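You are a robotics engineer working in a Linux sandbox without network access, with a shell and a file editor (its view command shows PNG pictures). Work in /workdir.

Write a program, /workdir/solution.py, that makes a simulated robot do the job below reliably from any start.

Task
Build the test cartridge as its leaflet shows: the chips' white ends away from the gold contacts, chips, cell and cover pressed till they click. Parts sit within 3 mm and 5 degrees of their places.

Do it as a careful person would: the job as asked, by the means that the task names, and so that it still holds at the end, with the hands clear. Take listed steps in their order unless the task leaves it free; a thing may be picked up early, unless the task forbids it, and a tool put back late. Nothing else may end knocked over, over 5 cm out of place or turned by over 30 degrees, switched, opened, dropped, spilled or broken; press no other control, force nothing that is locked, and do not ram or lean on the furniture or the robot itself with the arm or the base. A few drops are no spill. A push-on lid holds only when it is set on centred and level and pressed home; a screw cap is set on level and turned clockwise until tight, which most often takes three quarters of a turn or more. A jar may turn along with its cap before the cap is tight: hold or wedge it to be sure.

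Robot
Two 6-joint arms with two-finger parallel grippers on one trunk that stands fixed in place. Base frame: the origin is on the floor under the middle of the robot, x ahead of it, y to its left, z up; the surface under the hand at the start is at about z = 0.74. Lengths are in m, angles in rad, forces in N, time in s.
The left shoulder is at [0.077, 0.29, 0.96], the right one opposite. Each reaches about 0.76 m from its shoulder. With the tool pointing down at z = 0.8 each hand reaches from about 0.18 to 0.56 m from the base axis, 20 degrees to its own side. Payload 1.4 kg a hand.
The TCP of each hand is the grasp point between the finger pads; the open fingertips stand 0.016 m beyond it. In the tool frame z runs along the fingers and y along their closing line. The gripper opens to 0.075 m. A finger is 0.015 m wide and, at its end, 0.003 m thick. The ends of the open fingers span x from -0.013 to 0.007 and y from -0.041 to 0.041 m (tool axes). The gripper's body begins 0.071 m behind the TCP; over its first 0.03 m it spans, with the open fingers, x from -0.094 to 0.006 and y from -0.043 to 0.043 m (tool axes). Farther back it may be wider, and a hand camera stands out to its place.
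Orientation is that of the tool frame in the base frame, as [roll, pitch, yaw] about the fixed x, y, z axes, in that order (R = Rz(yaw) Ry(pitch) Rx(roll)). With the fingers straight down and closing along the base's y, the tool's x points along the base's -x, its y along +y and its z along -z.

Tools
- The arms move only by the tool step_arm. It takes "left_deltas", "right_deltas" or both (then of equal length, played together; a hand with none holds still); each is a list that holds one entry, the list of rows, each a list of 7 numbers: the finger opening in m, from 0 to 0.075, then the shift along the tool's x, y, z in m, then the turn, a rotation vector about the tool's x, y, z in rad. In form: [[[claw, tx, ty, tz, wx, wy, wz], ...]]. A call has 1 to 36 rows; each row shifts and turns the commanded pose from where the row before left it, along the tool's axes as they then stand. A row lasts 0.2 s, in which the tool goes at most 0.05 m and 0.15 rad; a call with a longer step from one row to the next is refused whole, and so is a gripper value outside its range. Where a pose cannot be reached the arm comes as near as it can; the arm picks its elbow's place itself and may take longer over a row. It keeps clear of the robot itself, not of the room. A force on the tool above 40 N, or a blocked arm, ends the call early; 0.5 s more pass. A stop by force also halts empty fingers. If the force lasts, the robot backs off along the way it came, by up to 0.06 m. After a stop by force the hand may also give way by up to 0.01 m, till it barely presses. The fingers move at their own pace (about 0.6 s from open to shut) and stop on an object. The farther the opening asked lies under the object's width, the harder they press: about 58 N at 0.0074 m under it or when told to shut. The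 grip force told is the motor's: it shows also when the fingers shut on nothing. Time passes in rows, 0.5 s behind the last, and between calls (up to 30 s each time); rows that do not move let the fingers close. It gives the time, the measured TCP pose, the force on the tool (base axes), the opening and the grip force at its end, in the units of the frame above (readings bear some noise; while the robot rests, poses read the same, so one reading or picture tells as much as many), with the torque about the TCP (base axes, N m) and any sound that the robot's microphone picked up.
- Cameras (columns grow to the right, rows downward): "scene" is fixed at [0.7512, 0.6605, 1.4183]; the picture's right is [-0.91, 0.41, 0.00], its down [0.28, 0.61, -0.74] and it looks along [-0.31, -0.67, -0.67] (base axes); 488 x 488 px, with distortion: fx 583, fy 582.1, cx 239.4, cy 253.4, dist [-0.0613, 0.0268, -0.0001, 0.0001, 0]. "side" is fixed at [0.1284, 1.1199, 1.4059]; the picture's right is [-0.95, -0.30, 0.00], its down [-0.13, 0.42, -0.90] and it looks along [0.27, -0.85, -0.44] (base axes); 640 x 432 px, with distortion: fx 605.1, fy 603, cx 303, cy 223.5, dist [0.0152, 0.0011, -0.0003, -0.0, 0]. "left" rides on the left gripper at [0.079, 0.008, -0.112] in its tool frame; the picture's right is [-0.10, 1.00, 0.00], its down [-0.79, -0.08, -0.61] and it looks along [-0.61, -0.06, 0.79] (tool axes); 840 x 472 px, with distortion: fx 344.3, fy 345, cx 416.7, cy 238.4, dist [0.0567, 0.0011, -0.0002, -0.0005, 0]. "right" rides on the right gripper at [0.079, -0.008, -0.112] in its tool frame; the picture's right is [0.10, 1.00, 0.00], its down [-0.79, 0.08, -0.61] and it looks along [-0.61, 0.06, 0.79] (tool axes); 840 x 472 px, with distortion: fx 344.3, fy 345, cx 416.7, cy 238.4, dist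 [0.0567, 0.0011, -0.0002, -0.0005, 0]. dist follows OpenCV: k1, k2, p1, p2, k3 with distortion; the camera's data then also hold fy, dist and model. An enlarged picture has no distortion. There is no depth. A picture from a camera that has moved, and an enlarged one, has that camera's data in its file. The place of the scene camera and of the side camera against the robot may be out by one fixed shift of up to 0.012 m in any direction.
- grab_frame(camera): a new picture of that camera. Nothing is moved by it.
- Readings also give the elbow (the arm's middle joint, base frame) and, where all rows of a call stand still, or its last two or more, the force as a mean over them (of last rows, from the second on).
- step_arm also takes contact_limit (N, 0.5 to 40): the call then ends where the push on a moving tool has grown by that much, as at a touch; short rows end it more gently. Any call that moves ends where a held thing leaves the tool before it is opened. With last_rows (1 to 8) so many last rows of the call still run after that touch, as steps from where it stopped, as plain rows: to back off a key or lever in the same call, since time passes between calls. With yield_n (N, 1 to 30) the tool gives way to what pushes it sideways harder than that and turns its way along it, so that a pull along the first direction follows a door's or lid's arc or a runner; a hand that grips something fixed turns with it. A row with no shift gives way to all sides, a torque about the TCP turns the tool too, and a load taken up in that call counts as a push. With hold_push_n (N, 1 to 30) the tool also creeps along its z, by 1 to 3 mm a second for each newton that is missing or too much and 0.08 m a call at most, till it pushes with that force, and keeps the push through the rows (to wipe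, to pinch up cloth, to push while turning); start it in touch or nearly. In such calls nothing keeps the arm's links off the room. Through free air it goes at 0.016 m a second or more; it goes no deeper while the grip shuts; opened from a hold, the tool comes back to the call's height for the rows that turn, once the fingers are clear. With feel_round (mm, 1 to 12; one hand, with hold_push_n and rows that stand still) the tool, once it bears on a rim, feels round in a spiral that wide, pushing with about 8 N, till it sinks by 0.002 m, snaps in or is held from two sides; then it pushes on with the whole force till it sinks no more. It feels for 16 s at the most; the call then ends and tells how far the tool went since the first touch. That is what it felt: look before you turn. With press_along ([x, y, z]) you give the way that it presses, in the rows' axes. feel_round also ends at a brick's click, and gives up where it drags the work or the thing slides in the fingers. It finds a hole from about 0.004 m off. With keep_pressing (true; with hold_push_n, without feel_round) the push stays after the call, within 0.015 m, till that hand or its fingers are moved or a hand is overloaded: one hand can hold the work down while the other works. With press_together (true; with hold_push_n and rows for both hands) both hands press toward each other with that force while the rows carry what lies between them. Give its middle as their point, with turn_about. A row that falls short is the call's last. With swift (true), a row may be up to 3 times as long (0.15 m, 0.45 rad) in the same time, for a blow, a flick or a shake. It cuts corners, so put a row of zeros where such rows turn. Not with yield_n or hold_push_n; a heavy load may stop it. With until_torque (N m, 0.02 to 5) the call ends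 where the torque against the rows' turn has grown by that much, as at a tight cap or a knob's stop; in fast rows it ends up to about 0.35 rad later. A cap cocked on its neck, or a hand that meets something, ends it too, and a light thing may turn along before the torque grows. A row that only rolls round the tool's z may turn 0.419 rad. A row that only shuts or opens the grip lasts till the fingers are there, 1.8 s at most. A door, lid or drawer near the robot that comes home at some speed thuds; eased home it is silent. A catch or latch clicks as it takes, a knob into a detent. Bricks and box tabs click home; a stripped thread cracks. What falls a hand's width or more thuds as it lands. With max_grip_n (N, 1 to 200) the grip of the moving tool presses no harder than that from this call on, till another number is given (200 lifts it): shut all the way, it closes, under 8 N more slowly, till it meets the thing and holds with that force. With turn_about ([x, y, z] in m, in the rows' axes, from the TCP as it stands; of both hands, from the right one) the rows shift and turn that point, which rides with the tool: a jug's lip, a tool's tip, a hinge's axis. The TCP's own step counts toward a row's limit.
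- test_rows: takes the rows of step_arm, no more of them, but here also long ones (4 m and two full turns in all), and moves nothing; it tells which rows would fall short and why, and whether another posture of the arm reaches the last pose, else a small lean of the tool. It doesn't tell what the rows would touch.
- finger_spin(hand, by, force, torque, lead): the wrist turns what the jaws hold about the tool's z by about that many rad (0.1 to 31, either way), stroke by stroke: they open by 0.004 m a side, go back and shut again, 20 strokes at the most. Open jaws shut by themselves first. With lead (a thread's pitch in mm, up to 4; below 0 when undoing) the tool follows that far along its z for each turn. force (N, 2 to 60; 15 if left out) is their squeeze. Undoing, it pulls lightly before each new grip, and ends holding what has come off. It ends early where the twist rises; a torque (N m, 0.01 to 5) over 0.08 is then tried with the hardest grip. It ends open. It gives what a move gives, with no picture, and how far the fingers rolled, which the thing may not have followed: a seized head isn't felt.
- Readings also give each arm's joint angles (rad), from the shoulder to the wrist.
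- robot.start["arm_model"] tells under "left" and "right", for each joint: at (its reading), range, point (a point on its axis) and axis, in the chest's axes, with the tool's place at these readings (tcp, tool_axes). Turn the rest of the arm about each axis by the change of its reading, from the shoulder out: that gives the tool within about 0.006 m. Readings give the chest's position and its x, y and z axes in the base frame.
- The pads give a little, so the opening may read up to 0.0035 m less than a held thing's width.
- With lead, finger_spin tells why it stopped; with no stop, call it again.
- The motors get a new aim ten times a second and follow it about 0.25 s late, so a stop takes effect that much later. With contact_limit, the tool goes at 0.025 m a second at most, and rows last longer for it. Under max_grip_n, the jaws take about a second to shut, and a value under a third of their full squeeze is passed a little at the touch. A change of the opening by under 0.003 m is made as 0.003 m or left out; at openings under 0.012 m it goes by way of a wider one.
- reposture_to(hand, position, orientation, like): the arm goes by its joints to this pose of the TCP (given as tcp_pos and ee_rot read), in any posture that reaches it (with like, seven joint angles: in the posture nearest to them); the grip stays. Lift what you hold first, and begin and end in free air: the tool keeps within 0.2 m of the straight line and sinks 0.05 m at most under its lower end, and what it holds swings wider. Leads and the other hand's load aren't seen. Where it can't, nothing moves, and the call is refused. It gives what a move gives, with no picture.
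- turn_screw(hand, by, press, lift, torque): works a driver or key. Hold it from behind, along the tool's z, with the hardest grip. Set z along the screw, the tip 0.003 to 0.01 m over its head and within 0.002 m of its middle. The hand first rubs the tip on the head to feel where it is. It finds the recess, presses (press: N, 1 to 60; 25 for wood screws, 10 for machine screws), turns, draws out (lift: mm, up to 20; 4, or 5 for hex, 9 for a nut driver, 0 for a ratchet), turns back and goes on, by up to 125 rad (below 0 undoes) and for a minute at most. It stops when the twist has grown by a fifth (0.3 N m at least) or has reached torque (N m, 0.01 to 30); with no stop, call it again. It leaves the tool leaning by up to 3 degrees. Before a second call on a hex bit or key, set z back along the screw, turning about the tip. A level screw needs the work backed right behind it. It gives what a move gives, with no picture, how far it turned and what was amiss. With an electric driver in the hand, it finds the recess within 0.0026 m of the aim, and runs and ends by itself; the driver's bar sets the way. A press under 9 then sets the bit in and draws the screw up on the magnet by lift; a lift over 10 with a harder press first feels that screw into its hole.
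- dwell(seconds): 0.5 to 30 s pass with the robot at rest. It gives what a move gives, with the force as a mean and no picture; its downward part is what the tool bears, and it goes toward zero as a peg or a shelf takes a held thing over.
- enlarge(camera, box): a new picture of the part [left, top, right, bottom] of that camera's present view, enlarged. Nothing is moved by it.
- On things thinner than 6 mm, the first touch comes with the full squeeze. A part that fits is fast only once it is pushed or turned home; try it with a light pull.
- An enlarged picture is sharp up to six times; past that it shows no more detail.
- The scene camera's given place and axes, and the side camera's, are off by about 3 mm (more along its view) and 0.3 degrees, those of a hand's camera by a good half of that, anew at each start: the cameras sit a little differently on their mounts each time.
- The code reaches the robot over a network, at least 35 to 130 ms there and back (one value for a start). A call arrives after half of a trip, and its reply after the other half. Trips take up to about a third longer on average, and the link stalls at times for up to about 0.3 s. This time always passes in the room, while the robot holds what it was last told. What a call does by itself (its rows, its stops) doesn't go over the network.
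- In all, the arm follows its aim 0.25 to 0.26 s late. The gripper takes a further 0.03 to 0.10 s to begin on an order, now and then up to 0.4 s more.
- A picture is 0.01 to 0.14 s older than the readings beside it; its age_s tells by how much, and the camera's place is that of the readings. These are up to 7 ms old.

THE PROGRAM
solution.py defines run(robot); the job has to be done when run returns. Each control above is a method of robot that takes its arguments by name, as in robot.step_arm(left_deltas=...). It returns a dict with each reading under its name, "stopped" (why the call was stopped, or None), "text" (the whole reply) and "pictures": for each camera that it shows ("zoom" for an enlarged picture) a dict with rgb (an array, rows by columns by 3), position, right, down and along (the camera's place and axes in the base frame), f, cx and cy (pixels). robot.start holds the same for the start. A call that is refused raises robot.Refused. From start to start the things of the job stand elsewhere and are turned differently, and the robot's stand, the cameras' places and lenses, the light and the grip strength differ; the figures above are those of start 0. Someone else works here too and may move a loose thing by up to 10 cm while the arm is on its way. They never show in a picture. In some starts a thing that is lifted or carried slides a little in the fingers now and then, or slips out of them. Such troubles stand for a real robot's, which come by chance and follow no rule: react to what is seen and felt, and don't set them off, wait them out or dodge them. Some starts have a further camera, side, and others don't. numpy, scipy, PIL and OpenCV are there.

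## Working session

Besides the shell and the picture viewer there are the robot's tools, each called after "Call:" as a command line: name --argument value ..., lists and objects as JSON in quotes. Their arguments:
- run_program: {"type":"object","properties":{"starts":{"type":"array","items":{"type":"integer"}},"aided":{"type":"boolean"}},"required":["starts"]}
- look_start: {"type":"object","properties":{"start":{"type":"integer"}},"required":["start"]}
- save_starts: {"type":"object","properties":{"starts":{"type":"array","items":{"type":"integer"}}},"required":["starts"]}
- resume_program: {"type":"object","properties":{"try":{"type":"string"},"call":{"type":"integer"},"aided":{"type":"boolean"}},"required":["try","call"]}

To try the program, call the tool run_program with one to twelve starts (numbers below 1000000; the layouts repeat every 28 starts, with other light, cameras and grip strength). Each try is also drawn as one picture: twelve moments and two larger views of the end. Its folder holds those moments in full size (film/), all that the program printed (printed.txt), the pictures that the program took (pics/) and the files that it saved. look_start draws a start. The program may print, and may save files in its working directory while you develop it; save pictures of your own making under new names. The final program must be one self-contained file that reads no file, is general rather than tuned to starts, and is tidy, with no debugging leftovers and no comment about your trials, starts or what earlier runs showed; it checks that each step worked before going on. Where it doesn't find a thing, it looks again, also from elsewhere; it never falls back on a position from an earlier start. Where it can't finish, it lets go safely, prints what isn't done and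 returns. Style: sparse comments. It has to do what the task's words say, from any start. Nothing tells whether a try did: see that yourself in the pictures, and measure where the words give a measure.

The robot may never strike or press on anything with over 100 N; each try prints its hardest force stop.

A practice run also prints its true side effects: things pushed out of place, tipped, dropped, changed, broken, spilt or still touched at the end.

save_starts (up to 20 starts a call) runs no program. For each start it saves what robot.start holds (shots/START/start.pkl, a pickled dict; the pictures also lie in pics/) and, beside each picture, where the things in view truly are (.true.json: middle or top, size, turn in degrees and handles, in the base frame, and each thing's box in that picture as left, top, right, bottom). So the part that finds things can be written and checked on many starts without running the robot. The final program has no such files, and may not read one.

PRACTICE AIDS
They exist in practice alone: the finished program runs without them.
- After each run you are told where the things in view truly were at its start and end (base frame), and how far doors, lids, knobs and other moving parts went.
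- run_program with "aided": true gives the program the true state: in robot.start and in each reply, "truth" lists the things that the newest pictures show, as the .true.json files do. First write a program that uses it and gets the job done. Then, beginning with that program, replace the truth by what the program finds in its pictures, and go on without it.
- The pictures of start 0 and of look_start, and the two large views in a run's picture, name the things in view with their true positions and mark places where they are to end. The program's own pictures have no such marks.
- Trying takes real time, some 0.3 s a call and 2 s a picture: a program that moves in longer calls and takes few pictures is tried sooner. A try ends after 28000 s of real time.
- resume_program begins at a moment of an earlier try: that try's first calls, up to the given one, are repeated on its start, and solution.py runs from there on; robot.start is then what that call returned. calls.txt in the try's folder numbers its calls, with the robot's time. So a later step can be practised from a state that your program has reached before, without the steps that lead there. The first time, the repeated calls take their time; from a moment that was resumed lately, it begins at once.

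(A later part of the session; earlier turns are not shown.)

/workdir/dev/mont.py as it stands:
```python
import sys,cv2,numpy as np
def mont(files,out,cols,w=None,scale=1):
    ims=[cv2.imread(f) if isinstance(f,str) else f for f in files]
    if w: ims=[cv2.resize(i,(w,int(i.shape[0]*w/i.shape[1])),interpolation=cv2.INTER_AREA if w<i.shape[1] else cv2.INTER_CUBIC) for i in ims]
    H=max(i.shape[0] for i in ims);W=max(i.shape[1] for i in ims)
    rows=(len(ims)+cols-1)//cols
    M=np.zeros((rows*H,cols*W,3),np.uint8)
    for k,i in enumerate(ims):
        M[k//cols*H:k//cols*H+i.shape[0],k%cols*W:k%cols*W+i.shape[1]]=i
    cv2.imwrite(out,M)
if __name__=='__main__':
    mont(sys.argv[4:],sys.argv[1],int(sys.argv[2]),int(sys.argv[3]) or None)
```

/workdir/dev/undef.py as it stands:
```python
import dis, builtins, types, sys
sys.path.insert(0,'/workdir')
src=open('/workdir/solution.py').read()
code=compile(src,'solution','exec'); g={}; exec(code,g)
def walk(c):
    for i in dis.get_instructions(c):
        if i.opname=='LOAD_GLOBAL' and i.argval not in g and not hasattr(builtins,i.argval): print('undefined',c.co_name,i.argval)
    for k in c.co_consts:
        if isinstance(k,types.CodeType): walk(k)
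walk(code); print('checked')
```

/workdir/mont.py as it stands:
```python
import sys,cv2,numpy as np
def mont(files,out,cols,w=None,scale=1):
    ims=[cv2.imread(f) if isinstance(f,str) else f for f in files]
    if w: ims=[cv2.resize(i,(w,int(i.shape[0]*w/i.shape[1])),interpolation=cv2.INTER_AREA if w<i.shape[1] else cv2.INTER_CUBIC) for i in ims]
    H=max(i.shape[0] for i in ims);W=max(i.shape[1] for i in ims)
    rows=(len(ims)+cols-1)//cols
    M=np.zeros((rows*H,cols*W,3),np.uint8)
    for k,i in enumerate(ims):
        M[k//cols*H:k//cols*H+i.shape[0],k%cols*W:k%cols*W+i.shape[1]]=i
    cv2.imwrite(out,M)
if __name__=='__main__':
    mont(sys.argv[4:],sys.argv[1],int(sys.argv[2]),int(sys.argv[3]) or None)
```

```bash
cd /workdir && ./build.sh final && python dev/undef.py; python dev/lint.py; awk 'length>100' solution.py; grep -n "open(\|pickle\|truth\|imwrite\|print(" solution.py; cat src/a_geom.py | head -60; cat src/d_arm.py | sed -n '1,48p;95,240p'
```

```text
2289 solution.py
checked
unused run
1146:def in_the_open(pic, body, others):
1496:                    if in_the_open(pic, (kind.shape, fit.T), self.bodies()):
2222:                    print("Trouble:", trouble)
2271:                print("Trouble:", trouble)
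2286:        print("Giving up:", trouble)
2289:    print(f"Not fitted: {left}" if left else "The cartridge is built.")
"""Builds the test cartridge: board, three big chips, logic chip, coin cell, cover.

Lengths are in mm inside this file. Every thing has a small polygon model; fitting these
models to the edges in the pictures tells where the things and the hands truly are.
"""
import contextlib
import itertools
import re

import cv2
import numpy as np
from scipy.spatial import cKDTree
from scipy.spatial.transform import Rotation

DEG = np.pi / 180
UP = np.array([0, 0, 1.0])
HANDS = {"left": 1, "right": -1}


# ---------------------------------------------------------------- poses

def pose(R=None, p=(0, 0, 0)):
    T = np.eye(4)
    if R is not None:
        T[:3, :3] = R
    T[:3, 3] = p
    return T


def shift(x=0, y=0, z=0):
    return pose(p=(x, y, z))


def rot(v):
    return cv2.Rodrigues(np.asarray(v, float))[0]


def turn(x=0, y=0, z=0):
    return pose(rot(np.array([x, y, z]) * DEG))


def rotvec(T):
    return Rotation.from_matrix(T[:3, :3]).as_rotvec()


def inv(T):
    return pose(T[:3, :3].T, -T[:3, :3].T @ T[:3, 3])


def apply(T, P):
    return np.asarray(P, float) @ T[:3, :3].T + T[:3, 3]


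def nudged(T, d):
    """T shifted by d[:3] and turned about its own origin by d[3:] degrees, in outer axes."""
    return pose(rot(np.asarray(d[3:]) * DEG) @ T[:3, :3], T[:3, 3] + d[:3])


def gap(A, B):
    """The nudge that takes A to B."""
# ---------------------------------------------------------------- the robot

class Trouble(Exception):
    """A step did not work; the build recovers and tries again."""


class Link:
    """The robot's controls and its latest readings."""

    def __init__(self, robot):
        self.robot, self.readings, self.clicks = robot, dict(robot.start), 0

    def call(self, control, **arguments):
        try:
            reply = getattr(self.robot, control)(**arguments)
        except self.robot.Refused as refusal:
            raise Trouble(refusal) from refusal
        self.readings.update(reply)
        self.clicks += bool(re.search("heard:.*(snap|click)", reply["text"]))
        return reply


class Camera:
    def __init__(self, link, name):
        self.link, self.name = link, name
        self.lens = link.robot.start["pictures"][name]
        self.first = Picture.of(self.lens)

    def shoot(self, T, focus=None):
        """A picture from pose T: all of the view, or enlarged round the points in focus."""
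        if focus is None:
            shot = self.link.call("grab_frame", camera=self.name)["pictures"][self.name]
        else:
            C = apply(inv(T), focus)
            xy = (C[:, :2] / np.maximum(C[:, 2:], 20)).clip(-1.5, 1.5)
            if self.lens.get("dist") is not None:
                xy *= 1 + self.lens["dist"][0] * (xy ** 2).sum(1, keepdims=True)
            uv = xy * self.lens["f"] + [self.lens["cx"], self.lens["cy"]]
            size = np.array([self.first.w, self.first.h])
            half = size / 2 * np.clip((np.ptp(uv, axis=0) / size).max(), 1 / 6, 0.99)
            middle = ((uv.min(0) + uv.max(0)) / 2).clip(half, size - half)
            box = np.r_[middle - half, middle + half].round(1).tolist()
            shot = self.link.call("enlarge", camera=self.name, box=box)["pictures"]["zoom"]
        pic = Picture.of(shot)
        pic.T, pic.camera = T, self.name
        return pic


        return gain @ np.concatenate([s[1] for s in self.sightings]), cov - gain @ K.T


class Arm:
    """T is where the tool truly is, as far as known; aim is the pose last commanded."""

    SETTLING = 0.007  # rad a row: how fast the links take up a change in their errors

    def __init__(self, link, hand):
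        self.link, self.hand = link, hand
        self.camera, self.error = Camera(link, hand), ArmError(hand)
        self.aim = self.T = self.read()
        self.claw = self.width()
        self.mount = inv(self.T) @ self.camera.first.T
        self.drift = np.zeros(6)  # the error to expect over the kit
        self.cut_short = self.adrift = False  # a move cut short leaves the robot's own aim in doubt

    def reading(self, name):
        return self.link.readings[f"{self.hand}_{name}"]

    def read(self):
        R = Rotation.from_euler("xyz", self.reading("ee_rot")).as_matrix()
        return pose(R, np.array(self.reading("tcp_pos")) * 1000)

    def width(self):
        return self.reading("gripper_width") * 1000

    def lift_force(self):
        return self.reading("wrist_force")[2]

    def shoot(self, focus=None):
        return self.camera.shoot(self.T @ self.mount, focus)

    def calibrate(self):
        """Finds how the camera sits on the hand from the fingertips in its picture."""
        pic = self.camera.shoot(self.mount, lattice((-8, 8, -48, 48, -20, 20), 100))
        fit = fit_pose([pic], finger_bodies(np.eye(4), self.width(), 1), np.eye(4),
                       variance(1.6, 1.6, 0.1, 0.1), [], (5, 2, 1, 0.5))
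        if fit.sure():
            self.mount = inv(fit.T) @ self.mount

    def ease(self, T):
        true = shift(*-self.drift[:3]) @ T
        return np.minimum(ease(self.hand, true), ease(self.hand, swivelled(true, -self.drift[3:])))

    def headroom(self, T):
        """How far the hand's camera stays from the robot's base, by the robot's own reckoning."""
        eye = swivelled(shift(*-self.drift[:3]) @ T, -self.drift[3:])[..., :3, :] @ np.r_[EYE, 1]
        return np.maximum(eye[..., 0] - 190, eye[..., 2] - 873)

    def inward(self):
        """The level direction from the tool to the shoulder."""
        way = np.r_[[60, 300 * HANDS[self.hand]] - self.T[:2, 3], 0]
        return way / norm(way)

    def downward(self, spot):
        """The way to command for a push straight down on a spot.

        Under load the soft arm lets the fingertips run outward and away from the wrist.
        """
        aside = 0.25 * self.inward()[:2] + ((self.T @ WRIST)[:2] - spot[:2]) / 120
        return np.r_[aside * min(1, 0.6 / norm(aside)), -1]

    def doubt(self):
        return self.error.at(self.read())[1]

    def seen_at(self, T, cov):
        self.error.learn(self.read(), T, cov)
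        self.T = T
        self.drift = self.error.at(tool_pose((500, 100 * HANDS[self.hand], 800), 0, 20))[0]

    def reading_for(self, T):
        return nudged(T, -self.error.at(nudged(T, -self.error.at(T)[0]))[0])

    def follow(self, path, claw=None, **options):
        """Moves through true poses, one a row."""
        self.claw = self.claw if claw is None else claw
        first, last = gap(self.T, self.aim), gap(path[-1], self.reading_for(path[-1]))
        aims = [nudged(T, first + (last - first) * (k + 1) / len(path)) for k, T in enumerate(path)]
        return self.command(aims, **options)

    def settle(self, aim, back):
        """Comes to an aim slowly and always from one side, so that the joints' play repeats."""
        start = shift(*back) @ aim
        aside = shift(*4 * np.cross(self.inward(), [0, 0, 1]) + [0, 0, 3]) @ start
        rise = [shift(*back) @ self.aim] if gap(self.aim, start)[:3] @ back > 0 else []
        approach = between(aside, start, 2, 5) + between(start, aim, 2.4, 5)
        return self.command([*rise, aside, *approach])

    def push(self, d, steps=1, **options):
        aims = [shift(*np.multiply(d, (k + 1) / steps)) @ self.aim for k in range(steps)]
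        return self.command(aims, **options)

    def bear(self, way, force, steps):
        """Pushes harder step by step, till the force is reached or something clicks."""
        clicks, rest = self.link.clicks, self.lift_force()
        for step in steps:
            stopped = self.push(step * way, 2)["stopped"]
            if stopped or self.link.clicks > clicks or self.lift_force() - rest > force:
                break

    def rows_to(self, aims):
        """Rows through the aims, slower where a stretched arm's errors change fast."""
        poses, rows, owed = np.array([self.aim, *aims]), [], 0
        true, read = (joints_for(self.hand, T) for T in (swivelled(poses, self.drift[3:]), poses))
        changes = np.abs(np.diff(true - read, axis=0)).max(1) / self.SETTLING
        for target, change in zip(aims, np.nan_to_num(changes, nan=4).clip(0, 12)):
            steps = between(self.aim, target, 48, 8.3, max(1, int(owed + change - 2)))
            owed = max(0, owed + change - len(steps))
            for T in steps:
                d = inv(self.aim) @ T
                step = np.r_[(d[:3, 3] / 1000).round(4), rotvec(d).round(3)]
                rows.append([round(float(np.clip(self.claw, 0, 75)) / 1000, 4), *step.tolist()])
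                self.aim = self.aim @ pose(rot(step[3:]), step[:3] * 1000)
        return rows

    def command(self, aims, **options):
        rows, before = self.rows_to(aims), self.read()
        play = gap(before, self.T) - self.error.at(before)[0]
        for k in range(0, len(rows), 36):
            deltas = {f"{self.hand}_deltas": [rows[k:k + 36]]}
            reply = self.link.call("step_arm", **deltas, **options)
            self.cut_short = bool(reply["stopped"]) or "out of reach" in reply["text"]
            if self.cut_short:
                self.aim, self.adrift = self.read(), True
                break
        play *= np.exp(-(norm(gap(before, self.read())[:3]) / 25) ** 2)
        self.T = nudged(self.read(), self.error.at(self.read())[0] + play)
        return reply

    def restate_aim(self):
        """In free air: makes the robot's aim the same as ours again."""
        angles = Rotation.from_matrix(self.aim[:3, :3]).as_euler("xyz")
        with contextlib.suppress(Trouble):
            self.link.call("reposture_to", hand=self.hand, like=self.reading("joint angles"),
                           position=(self.aim[:3, 3] / 1000).tolist(), orientation=angles.tolist())
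            self.T, self.adrift = nudged(self.read(), self.error.at(self.read())[0]), False

    def go(self, T, claw=None, step=25, **options):
        return self.follow(between(self.T, T, step, 7), claw, **options)

    def grip(self, claw, **options):
        self.claw = claw
        return self.command([self.aim], **options)
```

```bash
cd /workdir && cp solution.py final_068.py
```

```text
(no output)
```

Call:
run_program --starts '[186,187,188,189,190,191,192,193,194,195,196,197]'

```text
start 186: the program ran to its end; ended at 490 s after 353 calls; force stops 0; side effects: none; picture: runs/068_start186/film.png
truly, at the start (base frame, m): cartridge board middle [0.573, 0.155, 0.767], turned -90.0 degrees; program chip middle [0.409, 0.159, 0.745], turned 165.0 degrees; picture chip middle [0.396, -0.153, 0.745], turned -25.0 degrees; memory chip middle [0.544, 0.281, 0.745], turned -102.0 degrees; logic chip middle [0.48, -0.155, 0.763], turned -90.0 degrees; coin cell middle [0.48, -0.225, 0.763], turned -90.0 degrees; cartridge cover middle [0.6, 0.006, 0.761], turned 96.0 degrees; cartridge bottom shell middle [0.51, -0.03, 0.757], turned -90.0 degrees; cartridge kit board middle [0.525, -0.03, 0.751], turned -90.0 degrees
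truly, at the end (base frame, m): cartridge board middle [0.51, -0.031, 0.762], turned -90.0 degrees; program chip middle [0.515, 0.014, 0.765], turned -90.0 degrees; picture chip middle [0.515, -0.009, 0.765], turned -90.0 degrees; memory chip middle [0.514, -0.032, 0.765], turned -90.0 degrees; logic chip middle [0.515, -0.05, 0.765], turned -90.0 degrees; coin cell middle [0.516, -0.073, 0.765], turned -90.0 degrees; cartridge cover middle [0.51, -0.03, 0.764], turned -90.0 degrees
The cartridge is built.

start 187: the program ran to its end; ended at 471 s after 355 calls; force stops 0; side effects: none; picture: runs/068_start187/film.png
truly, at the start (base frame, m): cartridge board middle [0.523, 0.205, 0.767], turned -90.0 degrees; program chip middle [0.381, 0.046, 0.756], turned -30.0 degrees; picture chip middle [0.46, 0.186, 0.764], turned 93.0 degrees; memory chip middle [0.385, 0.24, 0.756], turned 25.0 degrees; logic chip middle [0.43, -0.105, 0.763], turned -90.0 degrees; coin cell middle [0.43, -0.175, 0.763], turned -90.0 degrees; cartridge cover middle [0.535, -0.174, 0.761], turned 149.0 degrees; cartridge bottom shell middle [0.46, 0.02, 0.757], turned -90.0 degrees; cartridge kit board middle [0.475, 0.02, 0.751], turned -90.0 degrees; cartridge leaflet middle [0.715, 0.02, 0.873], turned -90.0 degrees
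truly, at the end (base frame, m): cartridge board middle [0.461, 0.02, 0.762], turned -90.0 degrees; program chip middle [0.465, 0.065, 0.765], turned -90.0 degrees; picture chip middle [0.464, 0.042, 0.765], turned -90.0 degrees; memory chip middle [0.464, 0.019, 0.766], turned -90.0 degrees; logic chip middle [0.464, 0.001, 0.765], turned -90.0 degrees; coin cell middle [0.466, -0.022, 0.765], turned -91.0 degrees; cartridge cover middle [0.461, 0.021, 0.764], turned -90.0 degrees
Trouble: the picture chip sticks in the foam
The cartridge is built.

start 188: the program ran to its end; ended at 406 s after 337 calls; force stops 0; side effects: none; picture: runs/068_start188/film.png
truly, at the start (base frame, m): cartridge board middle [0.573, 0.105, 0.767], turned -90.0 degrees; program chip middle [0.444, 0.041, 0.756], turned -164.0 degrees; picture chip middle [0.535, 0.011, 0.756], turned 106.0 degrees; memory chip middle [0.436, 0.143, 0.756], turned -34.0 degrees; logic chip middle [0.48, -0.205, 0.763], turned -90.0 degrees; coin cell middle [0.48, -0.275, 0.763], turned -90.0 degrees; cartridge cover middle [0.563, -0.223, 0.761], turned -74.0 degrees; cartridge bottom shell middle [0.51, -0.08, 0.757], turned -90.0 degrees; cartridge kit board middle [0.525, -0.08, 0.751], turned -90.0 degrees; cartridge leaflet middle [0.762, -0.116, 0.873], turned -94.0 degrees
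truly, at the end (base frame, m): cartridge board middle [0.51, -0.08, 0.762], turned -91.0 degrees; program chip middle [0.515, -0.035, 0.765], turned -90.0 degrees; picture chip middle [0.515, -0.058, 0.766], turned -91.0 degrees; memory chip middle [0.515, -0.081, 0.765], turned -91.0 degrees; logic chip middle [0.514, -0.1, 0.765], turned -90.0 degrees; coin cell middle [0.516, -0.122, 0.765], turned -90.0 degrees; cartridge cover middle [0.51, -0.08, 0.764], turned -90.0 degrees
The cartridge is built.

start 189: the program ran to its end; ended at 387 s after 302 calls; force stops 0; side effects: none; picture: runs/068_start189/film.png
truly, at the start (base frame, m): cartridge board middle [0.523, 0.205, 0.767], turned -90.0 degrees; program chip middle [0.345, 0.176, 0.745], turned 153.0 degrees; picture chip middle [0.45, 0.18, 0.756], turned -80.0 degrees; memory chip middle [0.394, 0.076, 0.756], turned 103.0 degrees; logic chip middle [0.43, -0.105, 0.763], turned -90.0 degrees; coin cell middle [0.43, -0.175, 0.763], turned -90.0 degrees; cartridge cover middle [0.523, -0.165, 0.761], turned -90.0 degrees; cartridge bottom shell middle [0.46, 0.02, 0.757], turned -90.0 degrees; cartridge kit board middle [0.475, 0.02, 0.751], turned -90.0 degrees
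truly, at the end (base frame, m): cartridge board middle [0.46, 0.02, 0.762], turned -90.0 degrees; program chip middle [0.464, 0.065, 0.765], turned -90.0 degrees; picture chip middle [0.464, 0.042, 0.765], turned -90.0 degrees; memory chip middle [0.464, 0.019, 0.765], turned -90.0 degrees; logic chip middle [0.464, 0.001, 0.765], turned -90.0 degrees; coin cell middle [0.466, -0.022, 0.765], turned -90.0 degrees; cartridge cover middle [0.46, 0.02, 0.764], turned -90.0 degrees
The cartridge is built.

start 190: the program ran to its end; ended at 562 s after 399 calls; force stops 0; side effects: none; picture: runs/068_start190/film.png
truly, at the start (base frame, m): cartridge board middle [0.573, 0.255, 0.767], turned -90.0 degrees; program chip middle [0.529, 0.379, 0.745], turned -86.0 degrees; picture chip middle [0.438, 0.075, 0.756], turned -73.0 degrees; memory chip middle [0.652, 0.279, 0.745], turned 131.0 degrees; logic chip middle [0.48, -0.055, 0.763], turned -90.0 degrees; coin cell middle [0.48, -0.125, 0.763], turned -90.0 degrees; cartridge cover middle [0.593, -0.127, 0.761], turned -113.0 degrees
truly, at the end (base frame, m): cartridge board middle [0.511, 0.07, 0.762], turned -90.0 degrees; program chip middle [0.514, 0.115, 0.765], turned -89.0 degrees; picture chip middle [0.515, 0.092, 0.766], turned -90.0 degrees; memory chip middle [0.515, 0.069, 0.765], turned -90.0 degrees; logic chip middle [0.515, 0.051, 0.765], turned -89.0 degrees; coin cell middle [0.517, 0.028, 0.765], turned -90.0 degrees; cartridge cover middle [0.511, 0.07, 0.764], turned -90.0 degrees
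The cartridge is built.

start 191: the program ran to its end; ended at 479 s after 365 calls; force stops 0; side effects: none; picture: runs/068_start191/film.png
truly, at the start (base frame, m): cartridge board middle [0.573, 0.105, 0.767], turned -90.0 degrees; program chip middle [0.398, -0.076, 0.745], turned -161.0 degrees; picture chip middle [0.427, 0.08, 0.756], turned 105.0 degrees; memory chip middle [0.44, -0.165, 0.756], turned 121.0 degrees; logic chip middle [0.48, -0.205, 0.763], turned -90.0 degrees; coin cell middle [0.48, -0.275, 0.763], turned -90.0 degrees; cartridge cover middle [0.578, -0.291, 0.761], turned 93.0 degrees
truly, at the end (base frame, m): cartridge board middle [0.51, -0.08, 0.762], turned -90.0 degrees; program chip middle [0.515, -0.035, 0.765], turned -90.0 degrees; picture chip middle [0.515, -0.058, 0.765], turned -90.0 degrees; memory chip middle [0.515, -0.081, 0.765], turned -90.0 degrees; logic chip middle [0.515, -0.099, 0.765], turned -90.0 degrees; coin cell middle [0.516, -0.122, 0.765], turned -90.0 degrees; cartridge cover middle [0.51, -0.08, 0.764], turned -90.0 degrees; cartridge bottom shell middle [0.51, -0.08, 0.757], turned -90.0 degrees
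Trouble: the board is not where it was
The cartridge is built.

start 192: the program ran to its end; ended at 434 s after 353 calls; force stops 0; side effects: none; picture: runs/068_start192/film.png
truly, at the start (base frame, m): cartridge board middle [0.573, 0.105, 0.767], turned -90.0 degrees; program chip middle [0.44, -0.058, 0.756], turned -61.0 degrees; picture chip middle [0.396, 0.152, 0.745], turned -150.0 degrees; memory chip middle [0.417, -0.116, 0.752], turned -81.0 degrees; logic chip middle [0.48, -0.205, 0.763], turned -90.0 degrees; coin cell middle [0.48, -0.275, 0.763], turned -90.0 degrees; cartridge cover middle [0.6, -0.176, 0.761], turned -97.0 degrees; cartridge bottom shell middle [0.51, -0.08, 0.757], turned -90.0 degrees; cartridge kit board middle [0.525, -0.08, 0.751], turned -90.0 degrees
truly, at the end (base frame, m): cartridge board middle [0.51, -0.08, 0.762], turned -90.0 degrees; program chip middle [0.515, -0.035, 0.765], turned -90.0 degrees; picture chip middle [0.515, -0.058, 0.765], turned -90.0 degrees; memory chip middle [0.515, -0.081, 0.765], turned -90.0 degrees; logic chip middle [0.514, -0.1, 0.766], turned -90.0 degrees; coin cell middle [0.516, -0.122, 0.765], turned -91.0 degrees; cartridge cover middle [0.511, -0.08, 0.764], turned -90.0 degrees; cartridge bottom shell middle [0.511, -0.08, 0.757], turned -90.0 degrees
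The cartridge is built.

start 193: the program ran to its end; ended at 351 s after 288 calls; force stops 0; side effects: none; picture: runs/068_start193/film.png
truly, at the start (base frame, m): cartridge board middle [0.573, 0.205, 0.767], turned -90.0 degrees; program chip middle [0.437, 0.223, 0.756], turned 115.0 degrees; picture chip middle [0.5, 0.296, 0.756], turned -136.0 degrees; memory chip middle [0.437, 0.008, 0.756], turned 153.0 degrees; logic chip middle [0.48, -0.105, 0.763], turned -90.0 degrees; coin cell middle [0.48, -0.175, 0.763], turned -90.0 degrees; cartridge cover middle [0.581, -0.107, 0.761], turned 169.0 degrees
truly, at the end (base frame, m): cartridge board middle [0.511, 0.02, 0.762], turned -90.0 degrees; program chip middle [0.515, 0.065, 0.765], turned -90.0 degrees; picture chip middle [0.515, 0.042, 0.765], turned -90.0 degrees; memory chip middle [0.515, 0.019, 0.766], turned -90.0 degrees; logic chip middle [0.515, 0.001, 0.765], turned -90.0 degrees; coin cell middle [0.517, -0.022, 0.765], turned -91.0 degrees; cartridge cover middle [0.511, 0.02, 0.764], turned -90.0 degrees
The cartridge is built.

start 194: the program ran to its end; ended at 435 s after 333 calls; force stops 0; side effects: none; picture: runs/068_start194/film.png
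truly, at the start (base frame, m): cartridge board middle [0.523, 0.205, 0.767], turned -90.0 degrees; program chip middle [0.386, 0.09, 0.756], turned -151.0 degrees; picture chip middle [0.609, 0.282, 0.745], turned 46.0 degrees; memory chip middle [0.465, 0.115, 0.756], turned 77.0 degrees; logic chip middle [0.43, -0.105, 0.763], turned -90.0 degrees; coin cell middle [0.43, -0.175, 0.763], turned -90.0 degrees; cartridge cover middle [0.525, -0.109, 0.761], turned -21.0 degrees; cartridge bottom shell middle [0.46, 0.02, 0.757], turned -90.0 degrees; cartridge kit board middle [0.475, 0.02, 0.751], turned -90.0 degrees; cartridge leaflet middle [0.712, 0.017, 0.873], turned -90.0 degrees
truly, at the end (base frame, m): cartridge board middle [0.46, 0.02, 0.762], turned -90.0 degrees; program chip middle [0.465, 0.065, 0.765], turned -90.0 degrees; picture chip middle [0.465, 0.042, 0.766], turned -90.0 degrees; memory chip middle [0.464, 0.019, 0.765], turned -90.0 degrees; logic chip middle [0.464, 0.0, 0.765], turned -90.0 degrees; coin cell middle [0.466, -0.022, 0.765], turned -90.0 degrees; cartridge cover middle [0.46, 0.02, 0.764], turned -90.0 degrees
The cartridge is built.

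start 195: the program ran to its end; ended at 482 s after 372 calls; force stops 0; side effects: none; picture: runs/068_start195/film.png
truly, at the start (base frame, m): cartridge board middle [0.573, 0.205, 0.767], turned -90.0 degrees; program chip middle [0.42, 0.068, 0.754], turned -118.0 degrees; picture chip middle [0.439, -0.058, 0.756], turned 140.0 degrees; memory chip middle [0.45, 0.15, 0.756], turned -170.0 degrees; logic chip middle [0.48, -0.105, 0.763], turned -90.0 degrees; coin cell middle [0.48, -0.175, 0.763], turned -90.0 degrees; cartridge cover middle [0.587, -0.181, 0.761], turned 96.0 degrees; cartridge bottom shell middle [0.51, 0.02, 0.757], turned -90.0 degrees; cartridge kit board middle [0.525, 0.02, 0.751], turned -90.0 degrees
truly, at the end (base frame, m): cartridge board middle [0.511, 0.02, 0.762], turned -90.0 degrees; program chip middle [0.515, 0.065, 0.765], turned -90.0 degrees; picture chip middle [0.515, 0.042, 0.765], turned -90.0 degrees; memory chip middle [0.515, 0.019, 0.765], turned -90.0 degrees; cartridge cover middle [0.51, 0.02, 0.764], turned -90.0 degrees
The cartridge is built.

start 196: the program ran to its end; ended at 580 s after 434 calls; force stops 0; side effects: none; picture: runs/068_start196/film.png
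truly, at the start (base frame, m): cartridge board middle [0.573, 0.205, 0.767], turned -90.0 degrees; program chip middle [0.508, 0.334, 0.745], turned 136.0 degrees; picture chip middle [0.398, -0.062, 0.745], turned -159.0 degrees; memory chip middle [0.401, 0.173, 0.745], turned 10.0 degrees; logic chip middle [0.48, -0.105, 0.763], turned -90.0 degrees; coin cell middle [0.48, -0.175, 0.763], turned -90.0 degrees; cartridge cover middle [0.591, -0.155, 0.761], turned -45.0 degrees; cartridge bottom shell middle [0.51, 0.02, 0.757], turned -90.0 degrees; cartridge kit board middle [0.525, 0.02, 0.751], turned -90.0 degrees
truly, at the end (base frame, m): cartridge board middle [0.51, 0.02, 0.762], turned -90.0 degrees; program chip middle [0.514, 0.065, 0.765], turned -90.0 degrees; picture chip middle [0.514, 0.042, 0.765], turned -90.0 degrees; memory chip middle [0.514, 0.019, 0.765], turned -90.0 degrees; logic chip middle [0.514, 0.001, 0.765], turned -90.0 degrees; coin cell middle [0.516, -0.022, 0.765], turned -90.0 degrees; cartridge cover middle [0.511, 0.02, 0.764], turned -90.0 degrees
Trouble: the program chip is not where it was
Trouble: stopped in row 5 (left hand): the held thing left the tool; the commanded pose is now the measured one
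The cartridge is built.

start 197: the program ran to its end; ended at 475 s after 373 calls; force stops 0; side effects: none; picture: runs/068_start197/film.png
truly, at the start (base frame, m): cartridge board middle [0.573, 0.205, 0.767], turned -90.0 degrees; program chip middle [0.396, -0.086, 0.745], turned -179.0 degrees; picture chip middle [0.415, 0.075, 0.752], turned -104.0 degrees; memory chip middle [0.564, 0.287, 0.756], turned -80.0 degrees; logic chip middle [0.48, -0.105, 0.763], turned -90.0 degrees; coin cell middle [0.48, -0.175, 0.763], turned -90.0 degrees; cartridge cover middle [0.59, -0.192, 0.761], turned -130.0 degrees
truly, at the end (base frame, m): cartridge board middle [0.511, 0.019, 0.762], turned -90.0 degrees; program chip middle [0.515, 0.064, 0.765], turned -90.0 degrees; picture chip middle [0.515, 0.042, 0.765], turned -90.0 degrees; memory chip middle [0.515, 0.018, 0.765], turned -90.0 degrees; logic chip middle [0.515, 0.0, 0.765], turned -90.0 degrees; coin cell middle [0.517, -0.023, 0.765], turned -90.0 degrees; cartridge cover middle [0.511, 0.02, 0.764], turned -90.0 degrees
Trouble: the board slipped out of the fingers
The cartridge is built.
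```

```bash
cd /workdir && ls runs/068_start195/pics | grep zoom.png | tail -32 | tr '\n' ' '; P=runs/068_start195/pics; F=$(ls $P | grep zoom.png | tail -26 | head -16 | sed "s|^|$P/|"); rm -f view/a.png; python mont.py view/a.png 4 420 $F
```

```text
294_zoom.png 296_zoom.png 298_zoom.png 300_zoom.png 303_zoom.png 306_zoom.png 308_zoom.png 311_zoom.png 313_zoom.png 315_zoom.png 337_zoom.png 341_zoom.png 343_zoom.png 352_zoom.png 357_zoom.png 359_zoom.png 361_zoom.png 363_zoom.png 365_zoom.png 369_zoom.png 375_zoom.png 381_zoom.png 386_zoom.png 388_zoom.png 390_zoom.png 392_zoom.png 394_zoom.png 397_zoom.png 400_zoom.png 403_zoom.png 405_zoom.png 412_zoom.png 
```

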